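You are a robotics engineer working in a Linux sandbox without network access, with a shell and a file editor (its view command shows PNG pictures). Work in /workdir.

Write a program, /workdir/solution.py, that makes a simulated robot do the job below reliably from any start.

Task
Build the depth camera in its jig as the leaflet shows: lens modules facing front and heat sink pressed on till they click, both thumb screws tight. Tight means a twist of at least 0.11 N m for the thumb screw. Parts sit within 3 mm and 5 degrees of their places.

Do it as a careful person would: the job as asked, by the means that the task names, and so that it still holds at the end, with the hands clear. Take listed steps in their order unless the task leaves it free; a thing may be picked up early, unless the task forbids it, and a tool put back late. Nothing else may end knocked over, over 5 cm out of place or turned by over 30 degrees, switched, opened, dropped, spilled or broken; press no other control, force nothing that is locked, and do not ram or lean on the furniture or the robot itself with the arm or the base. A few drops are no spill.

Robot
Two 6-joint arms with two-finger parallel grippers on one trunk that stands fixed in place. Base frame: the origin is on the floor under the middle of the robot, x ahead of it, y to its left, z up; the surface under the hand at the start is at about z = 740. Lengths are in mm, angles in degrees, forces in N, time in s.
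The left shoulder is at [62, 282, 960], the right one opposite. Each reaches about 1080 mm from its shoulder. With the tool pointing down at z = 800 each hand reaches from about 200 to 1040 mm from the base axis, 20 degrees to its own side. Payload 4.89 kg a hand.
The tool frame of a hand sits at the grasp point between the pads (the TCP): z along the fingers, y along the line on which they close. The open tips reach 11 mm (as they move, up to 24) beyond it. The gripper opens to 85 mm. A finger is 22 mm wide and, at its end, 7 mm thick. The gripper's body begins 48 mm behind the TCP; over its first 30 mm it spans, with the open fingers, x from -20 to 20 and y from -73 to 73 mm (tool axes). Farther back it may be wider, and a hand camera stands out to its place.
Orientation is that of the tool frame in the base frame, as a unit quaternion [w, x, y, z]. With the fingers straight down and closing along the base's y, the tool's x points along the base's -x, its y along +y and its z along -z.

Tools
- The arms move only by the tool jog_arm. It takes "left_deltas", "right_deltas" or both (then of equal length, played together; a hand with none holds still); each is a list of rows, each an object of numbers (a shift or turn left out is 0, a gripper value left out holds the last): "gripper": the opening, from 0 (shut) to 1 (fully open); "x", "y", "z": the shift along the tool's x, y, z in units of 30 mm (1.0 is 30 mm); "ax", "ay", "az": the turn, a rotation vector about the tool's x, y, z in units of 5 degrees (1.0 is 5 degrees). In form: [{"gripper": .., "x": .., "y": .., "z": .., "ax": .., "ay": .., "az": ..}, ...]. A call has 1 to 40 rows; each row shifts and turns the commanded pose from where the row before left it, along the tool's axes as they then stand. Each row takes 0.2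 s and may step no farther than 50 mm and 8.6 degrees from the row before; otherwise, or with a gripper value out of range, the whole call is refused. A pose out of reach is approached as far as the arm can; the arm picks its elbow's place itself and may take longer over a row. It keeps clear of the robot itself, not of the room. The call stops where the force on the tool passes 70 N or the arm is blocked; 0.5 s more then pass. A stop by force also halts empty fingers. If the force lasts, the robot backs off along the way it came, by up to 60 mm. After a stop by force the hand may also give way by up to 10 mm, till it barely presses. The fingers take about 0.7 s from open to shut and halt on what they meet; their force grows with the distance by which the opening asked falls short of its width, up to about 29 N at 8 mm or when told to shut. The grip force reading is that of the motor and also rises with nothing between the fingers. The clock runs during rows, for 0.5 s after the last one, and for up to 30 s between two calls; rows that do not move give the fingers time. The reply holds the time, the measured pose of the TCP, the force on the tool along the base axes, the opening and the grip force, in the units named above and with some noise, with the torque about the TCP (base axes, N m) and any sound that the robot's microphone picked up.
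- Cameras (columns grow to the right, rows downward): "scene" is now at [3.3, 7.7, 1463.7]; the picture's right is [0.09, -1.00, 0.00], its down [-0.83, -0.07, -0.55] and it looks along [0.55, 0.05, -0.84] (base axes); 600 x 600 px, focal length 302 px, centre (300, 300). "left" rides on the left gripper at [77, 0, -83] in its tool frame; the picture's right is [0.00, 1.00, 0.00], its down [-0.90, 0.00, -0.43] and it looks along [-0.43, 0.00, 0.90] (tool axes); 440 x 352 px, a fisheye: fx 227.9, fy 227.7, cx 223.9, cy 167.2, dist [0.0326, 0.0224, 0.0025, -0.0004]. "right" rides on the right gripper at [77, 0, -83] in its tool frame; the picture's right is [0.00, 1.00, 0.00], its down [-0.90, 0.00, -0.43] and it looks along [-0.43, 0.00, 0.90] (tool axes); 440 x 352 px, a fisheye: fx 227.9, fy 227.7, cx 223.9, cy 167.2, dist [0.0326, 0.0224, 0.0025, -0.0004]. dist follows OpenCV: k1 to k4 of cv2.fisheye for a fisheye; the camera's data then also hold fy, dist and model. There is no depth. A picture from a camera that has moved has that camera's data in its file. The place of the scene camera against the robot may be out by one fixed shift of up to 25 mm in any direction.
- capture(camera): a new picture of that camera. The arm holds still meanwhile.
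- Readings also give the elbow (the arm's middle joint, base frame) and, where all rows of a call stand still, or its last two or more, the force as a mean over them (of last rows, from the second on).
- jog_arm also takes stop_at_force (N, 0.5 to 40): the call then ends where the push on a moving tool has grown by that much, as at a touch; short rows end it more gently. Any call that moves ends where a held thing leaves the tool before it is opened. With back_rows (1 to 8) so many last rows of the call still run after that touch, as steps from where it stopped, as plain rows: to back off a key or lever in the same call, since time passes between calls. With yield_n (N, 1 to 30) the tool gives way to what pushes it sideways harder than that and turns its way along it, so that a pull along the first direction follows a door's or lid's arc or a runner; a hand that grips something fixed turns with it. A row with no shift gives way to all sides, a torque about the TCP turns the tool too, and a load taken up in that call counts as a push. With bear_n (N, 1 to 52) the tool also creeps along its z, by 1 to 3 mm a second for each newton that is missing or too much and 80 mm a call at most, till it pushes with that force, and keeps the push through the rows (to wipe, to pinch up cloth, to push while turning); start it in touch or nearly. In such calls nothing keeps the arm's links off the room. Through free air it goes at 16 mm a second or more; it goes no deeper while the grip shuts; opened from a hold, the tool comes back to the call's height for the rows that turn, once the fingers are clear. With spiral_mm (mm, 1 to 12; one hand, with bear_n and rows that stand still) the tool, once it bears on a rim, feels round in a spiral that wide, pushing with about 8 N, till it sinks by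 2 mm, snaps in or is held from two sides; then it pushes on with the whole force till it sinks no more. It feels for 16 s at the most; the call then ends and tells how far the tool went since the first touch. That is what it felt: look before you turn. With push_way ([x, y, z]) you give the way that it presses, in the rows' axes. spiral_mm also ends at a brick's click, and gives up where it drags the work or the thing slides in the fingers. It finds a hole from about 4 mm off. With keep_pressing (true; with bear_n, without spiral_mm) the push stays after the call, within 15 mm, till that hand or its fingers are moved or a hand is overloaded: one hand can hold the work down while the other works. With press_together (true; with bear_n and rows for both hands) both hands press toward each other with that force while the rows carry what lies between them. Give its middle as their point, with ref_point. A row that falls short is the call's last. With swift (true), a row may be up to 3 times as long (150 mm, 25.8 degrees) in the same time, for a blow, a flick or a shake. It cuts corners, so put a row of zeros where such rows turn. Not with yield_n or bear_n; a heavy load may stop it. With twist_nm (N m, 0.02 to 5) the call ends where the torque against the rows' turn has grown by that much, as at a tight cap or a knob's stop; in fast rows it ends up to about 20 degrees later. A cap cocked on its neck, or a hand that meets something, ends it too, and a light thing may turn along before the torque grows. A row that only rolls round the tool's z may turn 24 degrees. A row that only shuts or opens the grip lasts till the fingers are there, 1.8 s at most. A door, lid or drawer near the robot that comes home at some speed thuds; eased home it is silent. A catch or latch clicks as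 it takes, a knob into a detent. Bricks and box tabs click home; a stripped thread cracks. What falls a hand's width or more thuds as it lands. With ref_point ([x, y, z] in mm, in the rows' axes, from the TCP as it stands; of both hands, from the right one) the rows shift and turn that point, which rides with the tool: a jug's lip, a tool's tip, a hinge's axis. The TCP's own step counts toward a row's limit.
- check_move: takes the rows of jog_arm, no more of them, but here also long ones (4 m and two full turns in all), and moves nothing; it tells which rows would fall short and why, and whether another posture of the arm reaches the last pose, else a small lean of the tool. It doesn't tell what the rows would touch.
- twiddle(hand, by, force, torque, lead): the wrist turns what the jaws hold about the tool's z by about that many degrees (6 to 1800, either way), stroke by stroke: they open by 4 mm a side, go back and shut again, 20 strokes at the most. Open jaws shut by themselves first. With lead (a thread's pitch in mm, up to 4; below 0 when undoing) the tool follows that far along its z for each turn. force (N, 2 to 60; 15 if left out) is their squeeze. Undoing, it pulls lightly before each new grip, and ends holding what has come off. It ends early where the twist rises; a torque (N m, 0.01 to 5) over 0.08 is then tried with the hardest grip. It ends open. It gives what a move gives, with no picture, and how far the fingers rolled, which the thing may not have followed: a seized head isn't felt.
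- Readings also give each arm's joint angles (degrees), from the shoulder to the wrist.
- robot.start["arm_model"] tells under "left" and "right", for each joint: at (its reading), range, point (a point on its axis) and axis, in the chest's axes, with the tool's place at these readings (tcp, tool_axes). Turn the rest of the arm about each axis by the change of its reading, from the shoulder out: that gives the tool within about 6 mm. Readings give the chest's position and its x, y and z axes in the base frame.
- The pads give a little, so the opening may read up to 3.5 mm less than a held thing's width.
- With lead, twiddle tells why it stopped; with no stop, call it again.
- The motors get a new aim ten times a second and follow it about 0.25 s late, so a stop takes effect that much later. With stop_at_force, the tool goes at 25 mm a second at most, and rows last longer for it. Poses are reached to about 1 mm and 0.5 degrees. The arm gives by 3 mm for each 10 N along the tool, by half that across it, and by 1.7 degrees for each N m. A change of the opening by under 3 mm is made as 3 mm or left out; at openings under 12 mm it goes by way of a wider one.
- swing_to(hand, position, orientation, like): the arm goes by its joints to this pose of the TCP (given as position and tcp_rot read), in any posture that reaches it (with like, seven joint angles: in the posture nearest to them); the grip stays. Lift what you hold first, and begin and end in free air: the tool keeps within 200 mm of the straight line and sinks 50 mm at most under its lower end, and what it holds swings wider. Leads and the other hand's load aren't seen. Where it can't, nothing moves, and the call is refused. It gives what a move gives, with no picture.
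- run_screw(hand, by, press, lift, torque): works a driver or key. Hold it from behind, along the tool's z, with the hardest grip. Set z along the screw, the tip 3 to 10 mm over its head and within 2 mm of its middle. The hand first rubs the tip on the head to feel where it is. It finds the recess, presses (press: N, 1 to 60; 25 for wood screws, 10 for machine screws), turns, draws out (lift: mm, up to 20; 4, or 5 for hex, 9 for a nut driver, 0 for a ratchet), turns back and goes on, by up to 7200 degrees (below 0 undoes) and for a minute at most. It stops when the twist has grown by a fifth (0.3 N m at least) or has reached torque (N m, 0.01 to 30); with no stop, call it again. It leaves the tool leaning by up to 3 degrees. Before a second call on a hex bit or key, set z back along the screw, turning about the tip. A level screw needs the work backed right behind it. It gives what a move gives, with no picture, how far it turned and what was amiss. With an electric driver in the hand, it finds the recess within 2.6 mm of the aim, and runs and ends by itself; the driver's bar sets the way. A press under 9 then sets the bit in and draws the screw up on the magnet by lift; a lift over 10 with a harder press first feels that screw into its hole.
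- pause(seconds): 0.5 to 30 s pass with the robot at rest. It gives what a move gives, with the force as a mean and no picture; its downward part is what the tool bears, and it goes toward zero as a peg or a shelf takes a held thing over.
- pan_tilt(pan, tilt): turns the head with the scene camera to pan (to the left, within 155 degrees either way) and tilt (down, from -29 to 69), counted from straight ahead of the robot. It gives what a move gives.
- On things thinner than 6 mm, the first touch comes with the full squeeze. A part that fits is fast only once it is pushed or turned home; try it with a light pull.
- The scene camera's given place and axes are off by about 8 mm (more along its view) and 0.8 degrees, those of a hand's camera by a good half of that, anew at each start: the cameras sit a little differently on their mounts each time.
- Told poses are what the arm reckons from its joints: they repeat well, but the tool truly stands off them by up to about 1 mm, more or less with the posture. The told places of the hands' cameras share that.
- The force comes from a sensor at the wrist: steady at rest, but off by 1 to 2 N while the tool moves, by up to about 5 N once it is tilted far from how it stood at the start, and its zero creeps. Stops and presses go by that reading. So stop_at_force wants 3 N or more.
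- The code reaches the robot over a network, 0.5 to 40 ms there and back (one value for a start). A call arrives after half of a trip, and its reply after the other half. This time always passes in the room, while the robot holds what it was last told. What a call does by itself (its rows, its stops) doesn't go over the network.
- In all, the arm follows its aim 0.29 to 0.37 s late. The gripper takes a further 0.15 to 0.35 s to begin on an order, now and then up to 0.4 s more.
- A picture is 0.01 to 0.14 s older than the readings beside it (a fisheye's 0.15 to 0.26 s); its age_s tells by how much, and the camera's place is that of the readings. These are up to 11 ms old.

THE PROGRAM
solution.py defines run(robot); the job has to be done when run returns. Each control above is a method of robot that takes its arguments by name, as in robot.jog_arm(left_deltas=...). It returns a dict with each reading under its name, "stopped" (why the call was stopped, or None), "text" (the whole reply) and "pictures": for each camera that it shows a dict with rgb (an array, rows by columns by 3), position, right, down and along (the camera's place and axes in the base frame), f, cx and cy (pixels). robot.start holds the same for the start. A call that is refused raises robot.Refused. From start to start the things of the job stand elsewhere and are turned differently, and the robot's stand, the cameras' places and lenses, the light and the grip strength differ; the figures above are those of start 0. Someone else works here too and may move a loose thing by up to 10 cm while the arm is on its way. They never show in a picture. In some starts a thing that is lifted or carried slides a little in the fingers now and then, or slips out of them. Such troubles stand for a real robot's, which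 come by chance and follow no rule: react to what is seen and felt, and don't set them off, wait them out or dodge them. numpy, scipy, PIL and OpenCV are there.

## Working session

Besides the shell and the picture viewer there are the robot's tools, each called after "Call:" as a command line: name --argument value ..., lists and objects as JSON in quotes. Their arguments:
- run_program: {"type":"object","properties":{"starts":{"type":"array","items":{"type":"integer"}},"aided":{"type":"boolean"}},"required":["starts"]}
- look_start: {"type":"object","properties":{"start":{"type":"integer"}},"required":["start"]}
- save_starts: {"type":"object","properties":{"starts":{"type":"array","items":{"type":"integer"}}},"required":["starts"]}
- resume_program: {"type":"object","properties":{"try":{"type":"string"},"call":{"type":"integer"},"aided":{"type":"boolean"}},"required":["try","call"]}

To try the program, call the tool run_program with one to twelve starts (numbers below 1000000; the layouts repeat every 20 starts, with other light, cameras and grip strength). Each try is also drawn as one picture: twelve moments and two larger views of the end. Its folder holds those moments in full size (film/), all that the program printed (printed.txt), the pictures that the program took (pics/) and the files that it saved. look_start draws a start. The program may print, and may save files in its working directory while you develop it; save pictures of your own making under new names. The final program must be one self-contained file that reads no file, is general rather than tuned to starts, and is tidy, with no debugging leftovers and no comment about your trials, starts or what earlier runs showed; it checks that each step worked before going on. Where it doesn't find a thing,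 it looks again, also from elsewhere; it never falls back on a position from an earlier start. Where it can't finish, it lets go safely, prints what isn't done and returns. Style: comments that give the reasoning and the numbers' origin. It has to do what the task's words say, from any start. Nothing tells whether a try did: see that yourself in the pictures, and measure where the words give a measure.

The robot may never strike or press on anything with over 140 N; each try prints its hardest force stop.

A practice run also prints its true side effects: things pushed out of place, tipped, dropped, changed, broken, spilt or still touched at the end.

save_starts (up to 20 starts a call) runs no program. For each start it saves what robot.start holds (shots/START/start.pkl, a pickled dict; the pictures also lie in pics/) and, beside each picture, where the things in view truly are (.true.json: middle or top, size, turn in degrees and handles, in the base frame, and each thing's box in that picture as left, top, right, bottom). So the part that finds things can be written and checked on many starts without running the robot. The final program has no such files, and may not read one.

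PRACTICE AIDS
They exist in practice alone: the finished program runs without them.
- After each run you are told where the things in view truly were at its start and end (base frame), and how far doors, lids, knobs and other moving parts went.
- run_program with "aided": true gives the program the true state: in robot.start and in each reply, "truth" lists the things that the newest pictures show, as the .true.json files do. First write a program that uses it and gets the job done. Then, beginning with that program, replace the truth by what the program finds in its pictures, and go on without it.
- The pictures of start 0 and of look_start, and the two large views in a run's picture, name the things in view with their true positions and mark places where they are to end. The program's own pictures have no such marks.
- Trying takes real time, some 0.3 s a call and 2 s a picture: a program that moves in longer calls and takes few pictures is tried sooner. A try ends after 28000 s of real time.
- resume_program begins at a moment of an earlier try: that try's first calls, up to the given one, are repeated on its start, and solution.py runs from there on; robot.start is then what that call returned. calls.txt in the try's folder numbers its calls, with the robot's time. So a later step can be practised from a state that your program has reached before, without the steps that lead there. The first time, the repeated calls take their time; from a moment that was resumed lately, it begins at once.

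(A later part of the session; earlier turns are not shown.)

View /workdir/runs/023_start104/film.png

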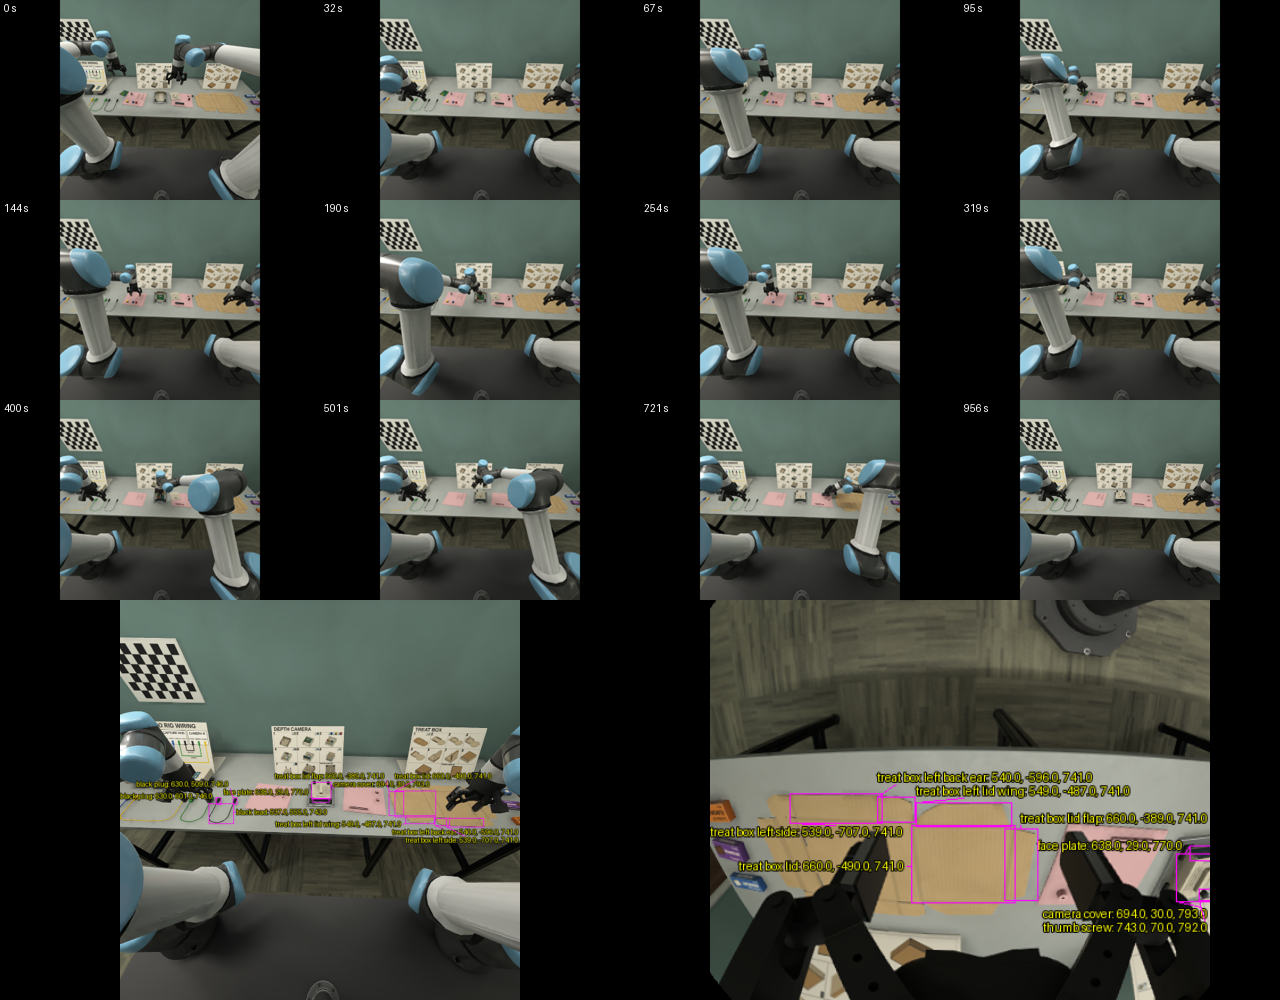

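```bash
cd /workdir; wc -l src/*.py; cat build.sh; cat src/a_geom.py src/b_shape.py src/c_parts.py
```

```text
    92 src/a_geom.py
   179 src/b_shape.py
   170 src/c_parts.py
   209 src/d_view.py
   169 src/e_find.py
   142 src/f_arm.py
   235 src/g_table.py
   271 src/h_bench.py
   160 src/i_plan.py
   355 src/j_job.py
  1982 total
#!/bin/bash
# build.sh [extra dev files]: solution.py = src/* + extras
cd /workdir; cat src/*.py "$@" > solution.py; python3 -m py_compile solution.py
import re
from collections import namedtuple
from contextlib import suppress
from functools import cached_property, lru_cache

import cv2
import numpy as np
from scipy import ndimage
from scipy.spatial.transform import Rotation

# ---------------------------------------------------------------------------
# Poses are 4 x 4 matrices in mm; angles are in degrees.
# ---------------------------------------------------------------------------
X, Y, UP = np.eye(3)


def unit(v):
    v = np.asarray(v, float)
    return v / np.maximum(np.linalg.norm(v, axis=-1, keepdims=True), 1e-12)


def pose(position=(0, 0, 0), axes=None):
    T = np.eye(4)
    T[:3, 3] = position
    if axes is not None:
        T[:3, :3] = axes
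    return T


def shift(x=0.0, y=0.0, z=0.0):
    return pose((x, y, z))


def turn(x=0.0, y=0.0, z=0.0):
    """The pose that turns by the rotation vector (x, y, z)."""
    return pose(axes=cv2.Rodrigues(np.radians([x, y, z], dtype=float))[0])


def motion(six):
    """The pose of three shifts and a rotation vector."""
    return shift(*six[:3]) @ turn(*six[3:])


def around(point, T):
    """The turn T, made about that point."""
    return shift(*point) @ T @ shift(*np.negative(point))


def inv(T):
    return pose(-T[:3, :3].T @ T[:3, 3], T[:3, :3].T)


def apply(T, points):
    return np.asarray(points, float) @ T[:3, :3].T + T[:3, 3]


def rotvec(T):
    return Rotation.from_matrix(T[:3, :3]).as_rotvec(degrees=True)


def apart(A, B):
    """The distance and the angle between two poses."""
    return np.linalg.norm(A[:3, 3] - B[:3, 3]), np.linalg.norm(rotvec(inv(A) @ B))


def angle(a, b):
    return np.degrees(np.arccos(np.clip(unit(a) @ unit(b), -1, 1)))


def heading(v):
    return np.degrees(np.arctan2(v[1], v[0]))


def wrap(a):
    return (a + 180) % 360 - 180


def level(bearing):
    """The horizontal unit vector of that heading."""
    return np.array([np.cos(np.radians(bearing)), np.sin(np.radians(bearing)), 0.0])


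def tipping(a, b):
    """The shortest turn, as a rotation vector, that takes direction a to b."""
    return unit(np.cross(a, b)) * angle(a, b)


def frame(position, z, y):
    """The pose whose z axis is z and whose y axis is as near to y as can be."""
    z = unit(z)
    x = unit(np.cross(y, z))
    return pose(position, np.stack([x, np.cross(z, x), z], 1))


# ---------------------------------------------------------------------------
# Shapes: the edges and colours that a camera sees of a thing, and the solids that it is made of.
# ---------------------------------------------------------------------------
SIGHT_LINES = unit(np.random.default_rng(0).normal(size=(400, 3)))    # about 10 degrees apart


def spokes_round(axis, n):
    t = 2 * np.pi * np.arange(n)[:, None] / n
    return np.cos(t) * np.eye(3)[(axis + 1) % 3] + np.sin(t) * np.eye(3)[(axis + 2) % 3]


class Shape:
    """Points along edges, painted patches of surface, and the boxes and rods that block a view or a finger."""

    def __init__(self, spacing=2.0, grain=4.0, mirrors=False):
        self.spacing, self.grain, self.mirrors = spacing, grain, mirrors
        self.points, self.tangents = np.zeros((0, 3)), np.zeros((0, 3))
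        self.boxes, self.rods, self.patches = [], [], []

    def count(self, length):
        return max(1, int(round(length / self.spacing)))

    def add(self, points, tangents):
        self.points = np.vstack([self.points, points])
        self.tangents = np.vstack([self.tangents, np.broadcast_to(tangents, points.shape)])

    def line(self, a, b):
        a, b = np.array(a, float), np.array(b, float)
        length = np.linalg.norm(b - a)
        margin = min(1.0 / length, 0.4)    # corners blur into each other: keep 1 mm off them
        n = self.count(length)
        t = margin + (1 - 2 * margin) * (np.arange(n) + 0.5) / n
        self.add(a + t[:, None] * (b - a), (b - a) / length)

    def loop(self, corners):
        for a, b in zip(corners, corners[1:] + corners[:1]):
            self.line(a, b)

    def rectangle(self, x0, x1, y0, y1, z):
        self.loop([(x0, y0, z), (x1, y0, z), (x1, y1, z), (x0, y1, z)])

    def circle(self, centre, radius, axis=2):
        spokes = spokes_round(axis, max(10, self.count(2 * np.pi * radius)))
        self.add(centre + radius * spokes, np.cross(np.eye(3)[axis], spokes))

    def steps(self, a, b):
        n = max(1, int(round((b - a) / self.grain)))
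        return a + (b - a) * (np.arange(n) + 0.5) / n

    def face(self, low, high, axis, side, paint):
        """Paints the lower (side -1) or upper (1) face across that axis of the box from low to high."""
        ticks = [self.steps(a, b) for a, b in zip(low, high)]
        ticks[axis] = [high[axis] if side > 0 else low[axis]]
        points = np.stack(np.meshgrid(*ticks), -1).reshape(-1, 3)
        area = np.prod(np.delete(np.subtract(high, low), axis)) / len(points)
        self.patches += [(p, side * area * np.eye(3)[axis], paint) for p in points]

    def border(self, axis, side, width):
        """Paints the drawn edges of that face of the last box as such, with the weight of a strip so wide."""
        normal = side * width * self.spacing * np.eye(3)[axis]
        self.patches += [(p, normal, "edge") for p in self.points if p[axis] == self.boxes[-1][side > 0][axis]]

    def box(self, x0, x1, y0, y1, z0, z1, edges="top sides foot", paint=None):
        (x0, x1), (y0, y1) = sorted((x0, x1)), sorted((y0, y1))
        self.boxes.append([(x0, y0, z0), (x1, y1, z1)])
        for axis in range(3 if paint else 0):
            for side in (-1, 1):
                self.face(*self.boxes[-1], axis, side, paint)
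        if "top" in edges:
            self.rectangle(x0, x1, y0, y1, z1)
        if "foot" in edges:
            self.rectangle(x0, x1, y0, y1, z0)
        if "sides" in edges:
            for x in (x0, x1):
                for y in (y0, y1):
                    self.line((x, y, z0), (x, y, z1))

    def rod(self, start, length, radius, axis=2, edges="top sides foot", paint=None):
        start, along = np.array(start, float), np.eye(3)[axis]
        self.rods.append((start, length, radius, axis, self.count(length) if "sides" in edges else 0))
        if "foot" in edges:
            self.circle(start, radius, axis)
        if "top" in edges:
            self.circle(start + length * along, radius, axis)
        if paint:
            spokes, heights = spokes_round(axis, max(8, int(7 * radius / self.grain))), self.steps(0, length)
            wall, end = 2 * np.pi * radius * length / len(spokes) / len(heights), np.pi * radius ** 2 / len(spokes) / 2
            for spoke in spokes:
                self.patches += [(start + radius * spoke + h * along, wall * spoke, paint) for h in heights]
                for r in (0.5 * radius, 0.87 * radius):    # two rings of equal area
                    self.patches += [(start + r * spoke, -end * along, paint),
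                                     (start + r * spoke + length * along, end * along, paint)]

    @cached_property
    def skin(self):
        """The patches that lie open: their places, their outward normals as long as their areas, their paints."""
        points, normals, paints = (np.array(column) for column in zip(*self.patches))
        bare = self.distance(points + 0.2 * unit(normals)) > 0
        return points[bare].astype(np.float32), normals[bare].astype(np.float32), paints[bare]

    @cached_property
    def skin_in_sight(self):
        """For each of SIGHT_LINES, which patches of the skin are not hidden by the shape itself."""
        return np.array([~self.hides(self.skin[0], self.centre + 200 * line) for line in SIGHT_LINES])

    @cached_property
    def hull(self):
        """Points along the edges of the solids, to measure how near they come to another shape."""
        wire = Shape(3.0)
        for (x0, y0, z0), (x1, y1, z1) in self.boxes:
            wire.box(x0, x1, y0, y1, z0, z1)
            wire.add(np.array(np.meshgrid((x0, x1), (y0, y1), (z0, z1))).reshape(3, -1).T, UP)
        for start, length, radius, axis, _ in self.rods:
            wire.rod(start, length, radius, axis)
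        return wire.points

    @cached_property
    def centre(self):
        return (self.hull.min(0) + self.hull.max(0)) / 2

    @cached_property
    def radius(self):
        return np.linalg.norm(self.hull - self.centre, axis=1).max()

    def height(self, points):
        """The top of the upright solids over each point."""
        xy = points[..., :2]
        return np.max([np.where(((xy > low[:2]) & (xy < high[:2])).all(-1), high[2], -np.inf) for low, high in self.boxes]
                      + [np.where(np.linalg.norm(xy - start[:2], axis=-1) < radius, start[2] + length, -np.inf)
                         for start, length, radius, axis, _ in self.rods if axis == 2], 0)

    def distance(self, points):
        """How far each point is from the solids; below 0 inside them."""
        beyond = [np.maximum(np.subtract(low, points), points - high) for low, high in self.boxes]
        for start, length, radius, axis, _ in self.rods:
            p = points - start
            beyond.append(np.stack([np.linalg.norm(np.delete(p, axis, 1), axis=1) - radius,
                                    np.abs(p[:, axis] - length / 2) - length / 2], 1))
        return np.min([np.linalg.norm(np.maximum(b, 0), axis=1) + np.minimum(b.max(1), 0) for b in beyond], 0)

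    def edges(self, eye):
        """All edge points and directions, with the outlines of the rods as seen from eye."""
        points, tangents = [self.points], [self.tangents]
        for start, length, radius, axis, n in self.rods:
            along = np.eye(3)[axis]
            to_eye = (eye - start) * (1 - along)
            c = min(radius / max(np.linalg.norm(to_eye), 1e-6), 1.0)
            spine = start + along * (1 + (length - 2) * (np.arange(n)[:, None] + 0.5) / max(n, 1))
            for side in (-1, 1):
                out = c * unit(to_eye) + side * np.sqrt(1 - c * c) * np.cross(along, unit(to_eye))
                points.append(spine + radius * out)
                tangents.append(np.tile(along, (n, 1)))
        return np.vstack(points), np.vstack(tangents)

    def hides(self, points, eye, grow=-0.05):
        """Which of the points lie behind the solids, each grown by that much, as seen from eye."""
        d = eye - points
        d = np.where(np.abs(d) < 1e-9, 1e-9, d)
        hidden = np.zeros(len(points), bool)
        if self.boxes:
            b = np.array(self.boxes, float)
            t0 = (b[:, 0, None] - grow - points) / d
            t1 = (b[:, 1, None] + grow - points) / d
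            enter, leave = np.minimum(t0, t1).max(2), np.maximum(t0, t1).min(2)
            hidden |= ((enter < leave) & (leave > 0) & (enter < 1)).any(0)
        for start, length, radius, axis, _ in self.rods:
            across = [i for i in range(3) if i != axis]
            p, q = (points - start)[:, across], d[:, across]
            a, b = (q * q).sum(1), (p * q).sum(1)
            square = b * b - a * ((p * p).sum(1) - (radius + grow) ** 2)
            root = np.sqrt(np.maximum(square, 0))
            t0 = (start[axis] - grow - points[:, axis]) / d[:, axis]
            t1 = (start[axis] + length + grow - points[:, axis]) / d[:, axis]
            enter = np.maximum((-b - root) / a, np.minimum(t0, t1))
            leave = np.minimum((root - b) / a, np.maximum(t0, t1))
            hidden |= (square > 0) & (enter < leave) & (leave > 0) & (enter < 1)
        return hidden


# ---------------------------------------------------------------------------
# The things. All sizes were measured on the parts with the hand cameras.
# Each part's frame is that of the finished camera seen from its front: x to the
# right, y to the back, z up.
# ---------------------------------------------------------------------------
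BENCH_Z = 740.0      # the task's figure for the bench top
PAD_Z = 745.0        # the foam pads are 5 mm thick
JIG_Z = 750.0        # the jig's plate is 10 mm thick

CASE_FLOOR, CASE_TOP = 4.0, 36.0
POSTS = [(-40.0, 48.0), (40.0, 48.0)]
SOCKETS = {"red": (-30.0, -27.0), "yellow": (0.0, -27.0), "blue": (30.0, -27.0), "heat sink": (0.0, 27.0)}
BOARD_TOP, CHIP_TOP, CAN_TOP = 2.0, 2.7, 16.0
BOARD_IN_CASE = shift(0, -7, 8.3)   # the board's holes (y = 29) on the case's pins (y = 22)
PLATE_IN_CASE = shift(0, -55.8, CASE_FLOOR + 15.7)
COVER_IN_CASE = shift(0, 0, CASE_TOP + 4)
HEAD_RADIUS, HEAD_HEIGHT, SHAFT_LENGTH = 9.0, 13.5, 9.3


def case_shape():
    """The case with its jig; the origin is the middle of the case's underside."""
    s = Shape(3.0, 12.0)
    s.box(-51.5, 51.5, -61, 61, 0, CASE_FLOOR, "", "beige")
    s.box(-51.5, 51.5, 58.3, 61, 0, CASE_TOP, "", "beige")
    s.loop([(x, y, CASE_TOP) for x, y in [(-51.4, -60.9), (-51.4, 60.9), (51.4, 60.9), (51.4, -60.9),
                                          (48.6, -60.9), (48.6, 58.1), (-48.6, 58.1), (-48.6, -60.9)]])
    s.line((-48, 58.1, CASE_FLOOR), (48, 58.1, CASE_FLOOR))
    s.box(-76.7, 76.7, -83.4, 83.4, -10, -0.3, "top")
    for k in (-1, 1):
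        s.box(k * 48.6, k * 51.4, -60.9, 60.9, 0, CASE_TOP, "", "beige")
        s.line((k * 48.6, -50, CASE_FLOOR), (k * 48.6, 58, CASE_FLOOR))
        s.rod((k * 40, 48.1, CASE_FLOOR), CASE_TOP - CASE_FLOOR, 5.75, paint="yellow")
        s.circle((k * 40, 48.1, CASE_TOP), 2.6)
        for y0, y1 in ((-60.9, -58.7), (-53.5, -51.3)):
            s.box(k * 43.7, k * 48.6, y0, y1, CASE_FLOOR, 33.8, "top")
        for j in (-1, 1):
            s.line((k * 51.4, j * 60.9, 10), (k * 51.4, j * 60.9, CASE_TOP))
            s.circle((k * 69.1, j * 76.1, -0.3), 4.9)
            s.box(k * 30, k * 52, j * 61.5, j * 71.5, -0.3, 2.5, "", "black")
            s.box(k * 52, k * 62, j * 35, j * 71.5, -0.3, 8, "", "black")
    return s


def pad_shape(side):
    """The origin is the middle of the top. The left pad has rails, the right one tubes and the plate's holder."""
    s = Shape(4.0, 12.0)
    s.box(-115, 115, -100, 100, BENCH_Z - PAD_Z, 0, "top")
    s.face(*s.boxes[-1], 2, 1, "pink")
    if side == "left":
        for x in (19.5, 69.5):
            s.box(x - 3.5, x + 3.5, 2, 86, 0, 8, "top")
    else:
        s.box(-81, 21, -80.5, -69.5, 0, 8, "top")
        for y in (0, 60):
            s.rod((75, y, 0), 16, 10)
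    return s


def board_shape():
    """The origin is the middle of the board's underside. The metal can is its handle."""
    s = Shape(2.5, 6.0)
    s.box(-41.8, 41.8, -40.8, 40.8, 0, BOARD_TOP, "top")
    s.face(*s.boxes[-1], 2, 1, "green")
    s.box(-19.8, 19.8, -1.8, 9.7, BOARD_TOP, CAN_TOP - 0.3, "top sides")
    s.face(*s.boxes[-1], 2, 1, "grey")
    s.box(-8.2, 8.2, 19.8, 34.2, BOARD_TOP, 2.5, "top")
    for k in (-1, 1):
        s.circle((k * 33, 29, BOARD_TOP), 2.65)
    for name, (x, y) in SOCKETS.items():
        a, b = (18.55, 9.55) if name == "heat sink" else (9.55, 8.55)
        for wall in (0, 1.95):
            s.rectangle(x - a - wall, x + a + wall, y - b - wall, y + b + wall, 4.6)
        for k in (-1, 1):
            for wall in ((x + k * a, x + k * (a + 1.95), y - b, y + b), (x - a, x + a, y + k * b, y + k * (b + 1.95))):
                s.box(*wall, BOARD_TOP, 4.5, "")
                s.face(*s.boxes[-1], 2, 1, "black" if name == "heat sink" else name)
    return s


def lens_shape(paint):
    """The origin is the middle of the foot; the barrel points to -y. Only its chamfer tells the foot from a flank."""
    s = Shape(1.5, 4.0)
    s.box(-9, 9, -8, 8, 2, 19, paint=paint)
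    s.box(-7.9, 7.9, -6.9, 6.9, 0, 2, "foot", paint)
    s.rod((0, -13, 10.8), 5, 5.75, axis=1, paint="black")
    return s


def sink_shape():
    """The origin is the middle of the foot; five fins run along x. Bare metal has no colour: edges are its paint."""
    s = Shape(2.0, 4.0, mirrors=True)
    s.box(-17.9, 17.9, -9, 9, 0, 17.7)
    for axis, paints in enumerate([("edge", "edge"), ("plain", "plain"), ("plain", "fins")]):
        for side, paint in zip((-1, 1), paints):
            s.border(axis, side, 2.5)
            s.face(*(s.boxes[0] + np.outer((3, -3), 1 - np.eye(3)[axis])), axis, side, paint)
    for y in np.arange(-7.1, 8, 2.03):
        s.line((-17, y, 17.7), (17, y, 17.7))
        for x in (-17.9, 17.9):
            s.line((x, y, 5), (x, y, 17.7))
    return s


def plate_shape():
    """The origin is the plate's middle. It has three windows and four chamfered corners."""
    s = Shape(2.0, 5.0)
    s.box(-47.4, 47.4, -1.85, 1.85, -12.1, 12.1, "")
    s.box(-44.2, 44.2, -1.85, 1.85, -15.3, 15.3, "", "teal")
    s.patches = [(p, *rest) for p, *rest in s.patches if min(np.hypot(p[0] - x, p[2]) for x in (-30, 0, 30)) > 9.5]
    half = [(44.2, -15.3), (47.4, -12.1), (47.4, 12.1), (44.2, 15.3)]
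    outline = half + [(-x, -z) for x, z in half]
    for face in (-1, 1):
        s.loop([(x, 1.85 * face, z) for x, z in outline])
        for x in (-30, 0, 30):
            s.circle((x, 2.3 * face, 0), 9.4, axis=1)
    for x, z in outline:
        s.line((x, -1.85, z), (x, 1.85, z))
    return s


def cover_shape():
    """The origin is the middle of the upper face; a rim under the cover fits into the case."""
    s = Shape(3.0, 8.0)
    s.box(-51.3, 51.3, -60.9, 60.9, -4, 0, "top")
    s.face(*s.boxes[-1], 2, 1, "beige")
    s.border(2, 1, 6)    # the case is of the same beige
    s.box(-47, 47, -50, 40, -7, -4, "")
    s.box(-7.35, 7.35, -33.6, 29.1, 0, 11.6)
    s.face(*s.boxes[-1], 2, 1, "beige")
    for x, y in POSTS:
        s.circle((x, y, 0), 3.0)
        s.circle((x, y, 0), 3.0)    # twice, for only the holes tell the back from the front
    return s


def screw_shape():
    """The origin is where the shaft meets the head; z points out of the head."""
    s = Shape(1.5, 3.5)
    # The head's rims and the tip are rounded: their edges show 0.9 mm short of the ends.
    s.rod((0, 0, 0.9), HEAD_HEIGHT - 1.7, HEAD_RADIUS, paint="black")
    s.rod((0, 0, 0.9 - SHAFT_LENGTH), SHAFT_LENGTH, 2.3, edges="sides foot", paint="steel")
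    return s


def tip_reach(gap):
    """How far the finger tips stand beyond the TCP: they swing on 57.5 mm links, from 11 mm (open) to 24."""
    return np.sqrt(57.5 ** 2 - (gap / 2 - 5.5) ** 2) - 33.0


@lru_cache(maxsize=64)
def hand_shape(gap, camera=False):
    """The gripper in its tool frame. Its edges are those of the pads that face the camera."""
    s, tip = Shape(1.5), tip_reach(gap)
    for k in (-1, 1):
        inner, outer = k * (gap / 2 + 1.4), k * (gap / 2 + 6.6)
        s.loop([(11, inner, tip - 3.9), (11, outer, tip - 3.9), (11, outer, tip - 37.9), (11, inner, tip - 37.9)])
        s.box(-11, 11, k * gap / 2, k * (gap / 2 + 7), tip - 38, tip, "")
        s.box(-8, 8, k * gap / 2, k * (gap / 2 + 13), tip - 38, tip - 6, "")
        s.box(-13, 13, k * gap / 2, k * (gap / 2 + 20), tip - 50, tip - 34, "")
        s.box(-19, 19, k * (gap / 2 + 1), k * (gap / 2 + 32), -60, tip - 45, "")
    s.box(-20, 20, -73, 73, -90, -52, "")
    s.box(-60, 40, -45, 45, -150, -75, "")
    if camera:
        s.box(40, 100, -25, 25, -130, -76, "")
    return s


CASE = case_shape()
```

```bash
cd /workdir; cat src/d_view.py src/e_find.py
```

```text
# ---------------------------------------------------------------------------
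# Pictures, and fitting shapes to their edges.
# ---------------------------------------------------------------------------
MOUNT = frame((77, 0, -83), (-0.430, 0, 0.903), (-0.903, 0, -0.430))    # a hand's camera in its tool frame

# A paint is told by the log ratios of red and of blue to green, after dividing by the bench's grey. Light and
# shade move it along a line: the table gives the two ends and the scatter round it, as measured in the pictures.
PAINTS = {"red": ((0.5, 0), (1.2, -0.07), 0.15), "yellow": ((0.14, -0.55), (0.19, -1.4), 0.19),
          "blue": ((-0.05, 0.35), (-0.5, 0.55), 0.12), "green": ((-0.15, -0.13), (-0.8, -0.48), 0.1),
          "teal": ((-0.12, 0.06), (-0.6, 0.12), 0.06), "beige": ((0.06, -0.07), (0.08, -0.16), 0.04),
          "pink": ((0.2, 0.025), (0.35, 0.02), 0.07), "grey": ((0, 0), (0, 0.02), 0.09),
          "black": ((0, 0), (0.1, 0.02), 0.13)}


def blur(image, sigma):
    return cv2.GaussianBlur(image, (0, 0), sigma)


def ramp(values, zero, one):
    return np.clip((values - zero) / (one - zero), 0, 1)


def bench_colour(rgb):
    """The commonest of the nearly neutral colours in a picture."""
    pixels = cv2.blur(rgb.astype(np.float32), (5, 5))[::3, ::3].reshape(-1, 3)
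    pixels = pixels[(pixels.min(1) > 70) & (pixels.max(1) < 245)]
    tints = np.log(pixels[:, [0, 2]] / pixels[:, [1]])
    counts = ndimage.gaussian_filter(np.histogram2d(*tints.T, 40, [[-0.2, 0.2]] * 2)[0], 1)
    commonest = np.array(np.unravel_index(counts.argmax(), counts.shape)) / 100 - 0.195
    return np.median(pixels[np.linalg.norm(tints - commonest, axis=1) < 0.025], 0)


class View:
    """One picture of a hand camera, with all that tells where it was taken from."""

    def __init__(self, picture, arm):
        self.rgb = picture["rgb"]
        # Scaled to one mean brightness, so that edge strengths mean the same in any light.
        self.image = self.rgb.astype(np.float32) * np.float32(140 / max(np.percentile(self.rgb, 70), 20))
        self.size = np.array(self.rgb.shape[1::-1])
        self.focal = np.array([picture["f"], picture["fy"]])
        self.centre = np.array([picture["cx"], picture["cy"]])
        self.dist = np.asarray(picture["dist"], float)
        self.arm, self.tool, self.gap = arm, arm.pose, arm.gap
        self.hand = hand_shape(round(arm.gap, 1))

    @property
    def pose(self):
        # The place told with the picture is some mm out; the tool's reading and the calibrated mount are not.
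        return self.tool @ MOUNT @ self.arm.mount_error

    def pixels(self, local):
        """Points in the camera's own frame to pixels, by OpenCV's fisheye model."""
        r = np.maximum(np.hypot(local[..., 0], local[..., 1]), 1e-9)
        t = np.arctan2(r, local[..., 2])
        bent = t * np.polyval([*self.dist[::-1], 1.0], t * t)
        return local[..., :2] * (bent / r)[..., None] * self.focal + self.centre

    def project(self, points):
        return self.pixels(apply(inv(self.pose), points))

    def rays(self, uv):
        m = (np.asarray(uv, float) - self.centre) / self.focal
        bent = np.maximum(np.linalg.norm(m, axis=-1), 1e-9)
        t = bent
        for _ in range(10):
            t = bent / np.polyval([*self.dist[::-1], 1.0], t * t)
        local = np.concatenate([m * (np.sin(t) / bent)[..., None], np.cos(t)[..., None]], -1)
        return local @ self.pose[:3, :3].T

    def on_plane(self, uv, z):
        d, eye = self.rays(uv), self.pose[:3, 3]
        return eye + d * ((z - eye[2]) / np.minimum(d[..., 2], -1e-3))[..., None]

    def sees(self, points, others=(), margin=4):
        """Which points (base frame) are in the picture and hidden neither by the hand nor by the others."""
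        uv, eye = self.project(points), self.pose[:3, 3]
        free = ((uv > margin) & (uv < self.size - 1 - margin)).all(1)
        for shape, T, grow in [(self.hand, self.tool, 1.2)] + [(s, T, -0.05) for s, T in others]:
            free &= ~shape.hides(apply(inv(T), points), apply(inv(T), eye), grow)
        return free

    @cached_property
    def open_pixels(self):
        """1 where the picture shows the room, 0 on the hand and along the border."""
        grid = np.stack(np.meshgrid(*(np.arange(1.5, n, 4) for n in self.size)), -1)
        to_tool = inv(self.tool) @ self.pose
        far = apply(inv(self.tool), self.pose[:3, 3] + 300 * self.rays(grid.reshape(-1, 2)))
        free = ~self.hand.hides(far, to_tool[:3, 3], 3.0).reshape(grid.shape[:2])
        free = np.kron(free, np.ones((4, 4), np.float32))
        return np.pad(free[1:-1, 1:-1], 1)

    @cached_property
    def paints(self):
        """For each paint a map from 1 (the pixel has it) to -1 (it has not); 0 where nothing is known."""
        colour = blur(self.rgb.astype(np.float32), 0.8) / np.float32(self.arm.white)
        logs = np.log(colour + 0.1)    # the 0.1 keeps the grain of dark pixels from looking like colour
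        tint, light = logs[..., [0, 2]] - logs[..., [1]], colour.max(2)
        maps = {}
        for name, (a, b, scatter) in PAINTS.items():
            along = np.subtract(b, a)
            off = tint - a - np.clip((tint - a) @ along / (along @ along), 0, 1)[..., None] * along
            maps[name] = np.exp(-0.5 * (off ** 2).sum(2) / scatter ** 2)
        maps["black"] *= ramp(light, 0.68, 0.48)
        # Parts lie on the pads and hide them: only the bare bench speaks against a pad.
        maps["pink"] = 0.5 + 0.5 * (maps["pink"] - maps["grey"] * (1 - maps["beige"]) * (1 - maps["pink"]))
        # Bare metal shows as grey that differs from the ground round it; the heat sink also by its edges and fins.
        ground = cv2.medianBlur(self.rgb, 61) / np.float32(self.arm.white)
        odd = ramp(np.linalg.norm(colour - ground, axis=2), 0, 0.3)
        ripple = np.sqrt(blur(((logs - blur(logs, 1.6)) ** 2).mean(2), 1.3))
        ripple -= np.percentile(ripple, 25)    # the picture's grain
        ribbed, grey = ramp(ripple, 0.02, 0.05), maps["grey"] * ramp(blur(light, 2), 0.4, 0.55)
        maps["steel"] = maps["grey"] * odd * ramp(light, 0.3, 0.45)
        maps["metal"] = blur(grey * np.maximum(odd, ramp(ripple, 0, 0.08)), 1)
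        maps["edge"] = ramp(ripple, 0.002, 0.02)
        maps["fins"] = ribbed * (0.5 + 0.5 * maps["metal"])
        maps["plain"] = (1 - ribbed) * (0.5 + 0.5 * maps["metal"])
        return {name: np.float32((2 * m - 1) * self.open_pixels) for name, m in maps.items()}

    def outline(self, shape, T, others=()):
        """The visible edge points of a shape: in its own frame, in the picture, and their directions there."""
        eye = apply(inv(T), self.pose[:3, 3])
        points, tangents = shape.edges(eye)
        placed = apply(T, points)
        uv = self.project(placed)
        d = self.project(apply(T, points + tangents)) - uv
        keep = np.linalg.norm(d, axis=1) > 0.3 * self.focal[0] / np.linalg.norm(eye)    # not seen end on
        if shape is not self.hand:
            keep &= ~shape.hides(points, eye) & self.sees(placed, others)
        if shape.mirrors:    # it melts into what it stands on
            keep &= placed[:, 2] > placed[:, 2].min() + 2.5
        return points[keep], uv[keep], unit(d[keep])


def sample(image, uv, how=cv2.INTER_LINEAR):
    flat = np.asarray(uv, np.float32).reshape(-1, np.shape(uv)[-2], 2)
    values = cv2.remap(image, flat[..., 0], flat[..., 1], how, borderMode=cv2.BORDER_REPLICATE)
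    return values.reshape(*np.shape(uv)[:-1], -1)


class Matches:
    """For each visible edge point of a shape, the colour step in the picture within reach pixels across it."""

    def __init__(self, view, shape, T, reach, others=()):
        self.view = view
        self.points, uv, along = view.outline(shape, T, others)
        self.normals = along[:, ::-1] * [-1, 1]
        self.offsets = self.weights = np.zeros(len(uv))
        self.found = uv
        if not len(uv):
            return
        s = np.arange(-reach - 1.5, reach + 1.51, 0.25)
        across = uv[:, None] + s[:, None] * self.normals[:, None]
        profile = sum(sample(view.image, across + k * along[:, None], cv2.INTER_CUBIC) for k in (-1.2, 0, 1.2)) / 3
        slope = np.linalg.norm(ndimage.gaussian_filter1d(profile, 2, axis=1, order=1) * 4, axis=2)
        before, here, after = slope[:, :-2], slope[:, 1:-1], slope[:, 2:]
        peaks = (here >= before) & (here > after) & (np.abs(s[1:-1]) <= reach)
        merit = peaks * np.minimum(here, 25) * np.exp(-0.5 * (s[1:-1] / (0.6 * reach)) ** 2)
        best = np.arange(len(uv)), merit.argmax(1)
        a, b, c = before[best], here[best], after[best]
        # Grain alone makes steps of up to about 3 grey levels a pixel; from 15 on an edge is beyond doubt.
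        self.weights = np.clip((b - 3) / 12, 0, 1) * (merit[best] > 0)
        top = s[1:-1][best[1]] + 0.125 * (a - c) / np.minimum(a - 2 * b + c, -1e-6)
        self.offsets = np.where(self.weights > 0, top, 0)
        self.found = uv + self.offsets[:, None] * self.normals

    def errors(self, in_camera):
        return ((self.view.pixels(apply(in_camera, self.points)) - self.found) * self.normals).sum(1)

    def agreement(self):
        return self.weights * np.exp(-0.5 * (self.offsets / 0.7) ** 2)


def improve(errors, x, weights, scale, sigmas):
    """One robust Gauss-Newton step on errors(x), with a pull of x towards zero as loose as sigmas."""
    e = errors(x)
    J = np.stack([(errors(x + 0.01 * d) - e) / 0.01 for d in np.eye(len(x))], 1)
    pull, step = 1 / np.asarray(sigmas, float) ** 2, np.zeros(len(x))
    for _ in range(5):
        w = weights / (1 + ((e + J @ step) / scale) ** 2) ** 2
        step = -np.linalg.solve(J.T @ (J * w[:, None]) + np.diag(pull), J.T @ (w * e) + pull * x)
    return x + step


def fit(shape, guess, views, sigmas, reaches=(3, 2, 1.5, 1.2), others=(), about=None):
    """Moves a shape onto its edges in the views. Gives the pose and the share of the edges that agree.

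    sigmas are the shifts and turns to be expected, in the frame about (the guess itself if none is given).
    """
    about = guess if about is None else about
    own, x = inv(about) @ guess, np.zeros(6)
    cameras = [inv(view.pose) @ about for view in views]
    for reach in reaches:
        sets = [Matches(view, shape, about @ motion(x) @ own, reach, others) for view in views]

        def errors(x):
            T = motion(x) @ own
            return np.concatenate([m.errors(camera @ T) for m, camera in zip(sets, cameras)])

        x = improve(errors, x, np.concatenate([m.weights for m in sets]), 0.5 * reach, sigmas)
    T = about @ motion(x) @ own
    return T, agreement(shape, T, views, others)


def agreement(shape, T, views, others=()):
    shares = np.concatenate([Matches(view, shape, T, 1.5, others).agreement() for view in views])
    return shares.sum() / (len(shares) + 8)    # a few chance hits on a mostly hidden shape must not count


# ---------------------------------------------------------------------------
# Finding things: a colour tells roughly where, the painted skin how it lies, the edges exactly.
# ---------------------------------------------------------------------------
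RANDOM = np.random.default_rng(0)


def ground(points, others):
    """The height of the others (upright shapes with their poses), or else of the bench, at each point."""
    heights = np.full(points.shape[:-1], BENCH_Z)
    for shape, T in others:
        near = np.linalg.norm((points - T[:3, 3])[..., :2], axis=-1) < shape.radius + 10
        heights[near] = np.maximum(heights[near], shape.height(apply(inv(T), points[near])) + T[2, 3])
    return heights


def spots(paint, size, views, others=()):
    """The places on the bench where a patch of that paint and length stands out, best first."""
    cell = 3.0
    grid = np.stack(np.meshgrid(np.arange(250, 1050, cell), np.arange(-750, 750, cell), [0]), -1)[:, :, 0]
    grid[..., 2] = ground(grid, others) + 12    # most parts show at about that height
    found, seen = 0, 0
    for view in views:
        uv = view.project(grid)
        # Flat lines of sight smear every upright thing over the bench, so they count for little.
        weight = np.clip(unit(view.pose[:3, 3] - grid)[..., 2] - 0.55, 0, 0.3)
        found += weight * np.maximum(sample(view.paints[paint], uv)[..., 0], 0)
        seen += weight * sample(view.open_pixels, uv)[..., 0]
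    share = ndimage.gaussian_filter(found / np.maximum(seen, 0.2), 0.25 * size / cell)
    # A lead or a long edge of the same colour goes on beyond the patch.
    ring = [ndimage.shift(share, spoke[:2] * (0.85 * size + 8) / cell, order=0) for spoke in spokes_round(2, 16)]
    merit = share - 0.7 * np.max(ring, 0)
    peaks = (share == ndimage.maximum_filter(share, int(size / cell))) & (merit > 0.01)
    return list(grid[peaks][np.argsort(-merit[peaks])])


def evidence(shape, poses, views, others=(), buried=False):
    """For each pose: the skin's area (mm2) that shows the right paint less that with a wrong one, and all in sight."""
    points, normals, paints = shape.skin
    names, layer = np.unique(paints, return_inverse=True)
    net = whole = 0
    for view in views:
        in_camera = np.float32(inv(view.pose) @ poses)
        axes = in_camera[:, :3, :3].transpose(0, 2, 1)
        local = points @ axes + in_camera[:, None, :3, 3]
        to_eye = -(axes @ in_camera[:, :3, 3:])[..., 0] - shape.centre
        area = np.maximum(-((normals @ axes) * unit(local)).sum(2), 0) * shape.skin_in_sight[(to_eye @ SIGHT_LINES.T).argmax(1)]
        if others:
            area *= [view.sees(apply(T, points), others) for T in poses]
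        uv = np.clip(view.pixels(local), 0, view.size - 1) + layer[:, None] * [0, view.size[1]]
        values = sample(np.vstack([view.paints[name] for name in names]), uv)[..., 0]
        values = np.where(buried, -1, values)
        net, whole = net + (area * values).sum(1), whole + (area * (values != 0)).sum(1)
    return net / len(views), whole / len(views)


def paint_share(shape, T, views, others=()):
    """From 1, if all of the skin that is in sight shows its paint, to -1."""
    net, whole = evidence(shape, T[None], views, others)
    return net[0] / (whole[0] + 20)


def jittered(poses, centre, shifts, turns):
    """Each pose shifted, and turned about centre (in its own frame), at random along and about the base's axes."""
    new = poses.copy()
    spin = Rotation.from_rotvec(RANDOM.normal(size=(len(poses), 3)) * turns, degrees=True).as_matrix()
    new[:, :3, :3] = spin @ poses[:, :3, :3]
    new[:, :3, 3] += (poses[:, :3, :3] - new[:, :3, :3]) @ centre + RANDOM.normal(size=(len(poses), 3)) * shifts
    return new


def search(shape, spot, views, ups, tilt, others=()):
    """The best few poses near that spot, by evolution from random ones. ups are the shape's axes that may point up."""
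    corners, centre, radius = shape.hull[::max(1, len(shape.hull) // 150)], shape.centre, shape.radius
    span = np.arange(-radius - 50, radius + 50, 2.0)
    floor = np.float32(ground(spot + np.stack(np.meshgrid(span, span, [0]), -1)[:, :, 0], others))

    def over_floor(poses, points):
        placed = points @ poses[:, :3, :3].transpose(0, 2, 1) + poses[:, None, :3, 3]
        return placed[..., 2] - sample(floor, (placed[..., :2] - spot[:2] - span[0]) / 2, cv2.INTER_NEAREST)[..., 0]

    def merit(poses):
        # Nothing sinks into the bench, and little lies higher than the pads and their rails.
        foot = (poses[:, 2, :3] @ corners.T).min(1) + poses[:, 2, 3] - BENCH_Z
        net = evidence(shape, poses, views, buried=bool(others) and over_floor(poses, shape.skin[0]) < -2)[0]
        return net - radius * (np.maximum(-1 - foot, 0) + 0.03 * np.maximum(foot - 5, 0))

    poses = np.array([turn(z=RANDOM.uniform(0, 360)) @ inv(frame((0, 0, 0), ups[i % len(ups)], (0.6, 0.5, 0.4)))
                      for i in range(360)])
    poses[:, :3, 3] = spot - poses[:, :3, :3] @ centre
    poses = jittered(poses, centre, (0.15 * radius, 0.15 * radius, 2), (tilt / 2, tilt / 2, 0))
    if others:    # half of them start at rest on whatever is there
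        poses[:180, 2, 3] -= over_floor(poses[:180], shape.hull).min(1)
    merits = merit(poses)
    # Many lines of descent at first, so that look-alike poses are all tried; then fewer, with finer steps.
    for lines, step in ((36, 1.0), (18, 0.6), (9, 0.35), (4, 0.2)):
        best = np.argsort(-merits)[:lines]
        poses, merits = poses[best], merits[best]
        for _ in range(6):
            young = jittered(np.repeat(poses, 144 // lines, 0), centre, step * (1.5 + 0.04 * radius),
                             step * np.array([tilt / 3, tilt / 3, 9]))
            young_merits = merit(young).reshape(lines, -1)
            pick = young_merits.argmax(1)
            better = young_merits.max(1) > merits
            poses[better] = young.reshape(lines, -1, 4, 4)[better, pick[better]]
            merits = np.maximum(merits, young_merits.max(1))
    order = np.argsort(-merits)
    return poses[order], merits[order]


def settle(shape, guesses, views, others, tilt):
    """The best edge fit from any of the guesses, and then from shaken copies of it: edges side by side can trap a fit."""
    def best(poses):
        return max((fit(shape, T, views, [3, 3, 3, tilt, tilt, 6], (4, 3, 2, 1.5, 1.2), others, shift(*apply(T, shape.centre)))
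                    for T in poses), key=lambda result: result[1] + 0.5 * paint_share(shape, result[0], views, others))

    T = best(guesses)[0]
    shaken = jittered(np.array([T] * 5), shape.centre, (1.5, 1.5, 2), (tilt / 2, tilt / 2, 3))
    return best([T, shift(z=3) @ T, shift(z=-3) @ T, *shaken])


def find_pad(shape, views, places):
    """A pad lies flat on the bench, with its back away from the robot."""
    results = [(None, 0.0)]
    for place in places:
        for T in search(shape, place, views, [UP], 0)[0]:
            results += [fit(shape, shift(*T[:2, 3], PAD_Z) @ turn(z=(heading(T[:3, 0]) + way) % 180 - 180), views,
                            [10, 10, 0.5, 0.1, 0.1, 5], (8, 6, 4, 3, 2, 1.5)) for way in (0, 90)]
    return max(results, key=lambda result: result[1])


def find_case(view, places):
    """The case as one picture shows it, wherever the camera truly sits, and the share of its edges that agree."""
    results = [(None, 0.0)]
    for place in places:
        T = search(CASE, place, [view], [UP], 0)[0][0]
        results += [fit(CASE, shift(*T[:2, 3], JIG_Z + off) @ turn(z=heading(T[:3, 0])), [view],
                        [10, 10, 10, 0.5, 0.5, 5], (6, 4, 3, 2, 1.5)) for off in (-8, 0, 8)]
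    return max(results, key=lambda result: result[1])


def calibrate(arm, views, case):
    """Finds how the camera truly sits on the hand, and the case as this arm reckons it, from views of the case."""
    x = np.zeros(12)

    def errors(x):
        mount, T = MOUNT @ motion(x[:6]), case @ motion(x[6:])
        return np.concatenate([m.errors(inv(m.view.tool @ mount) @ T) for m in sets]
                              + [m.errors(inv(mount)) for m in pads])

    def step(scale):
        # The task gives the mount's error as about 4 mm and half a degree.
        return improve(errors, x, np.concatenate([m.weights for m in sets] + [4 * m.weights for m in pads]),
                       scale, [4, 4, 6, 0.5, 0.5, 0.5, 20, 20, 1, 0.3, 0.3, 10])

    # The case has many edges side by side, so each picture is first matched by itself.
    sets = [Matches(view, CASE, find_case(view, [apply(case, (0, 0, 15))])[0], 1.5) for view in views]
    pads = []
    for scale in (30, 8, 3, 1):
        x = step(scale)
    # Then the finger pads join in: they tie the camera to the grip.
    for reach in (6, 4, 3, 2, 1.5, 1.2):
        arm.mount_error = motion(x[:6])
        sets = [Matches(view, CASE, case @ motion(x[6:]), min(reach, 2)) for view in views]
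        pads = [Matches(view, view.hand, view.tool, reach) for view in views]
        x = step(0.5 * reach)
    arm.mount_error, case = motion(x[:6]), case @ motion(x[6:])
    return case, min(agreement(CASE, case, [view]) for view in views)
```

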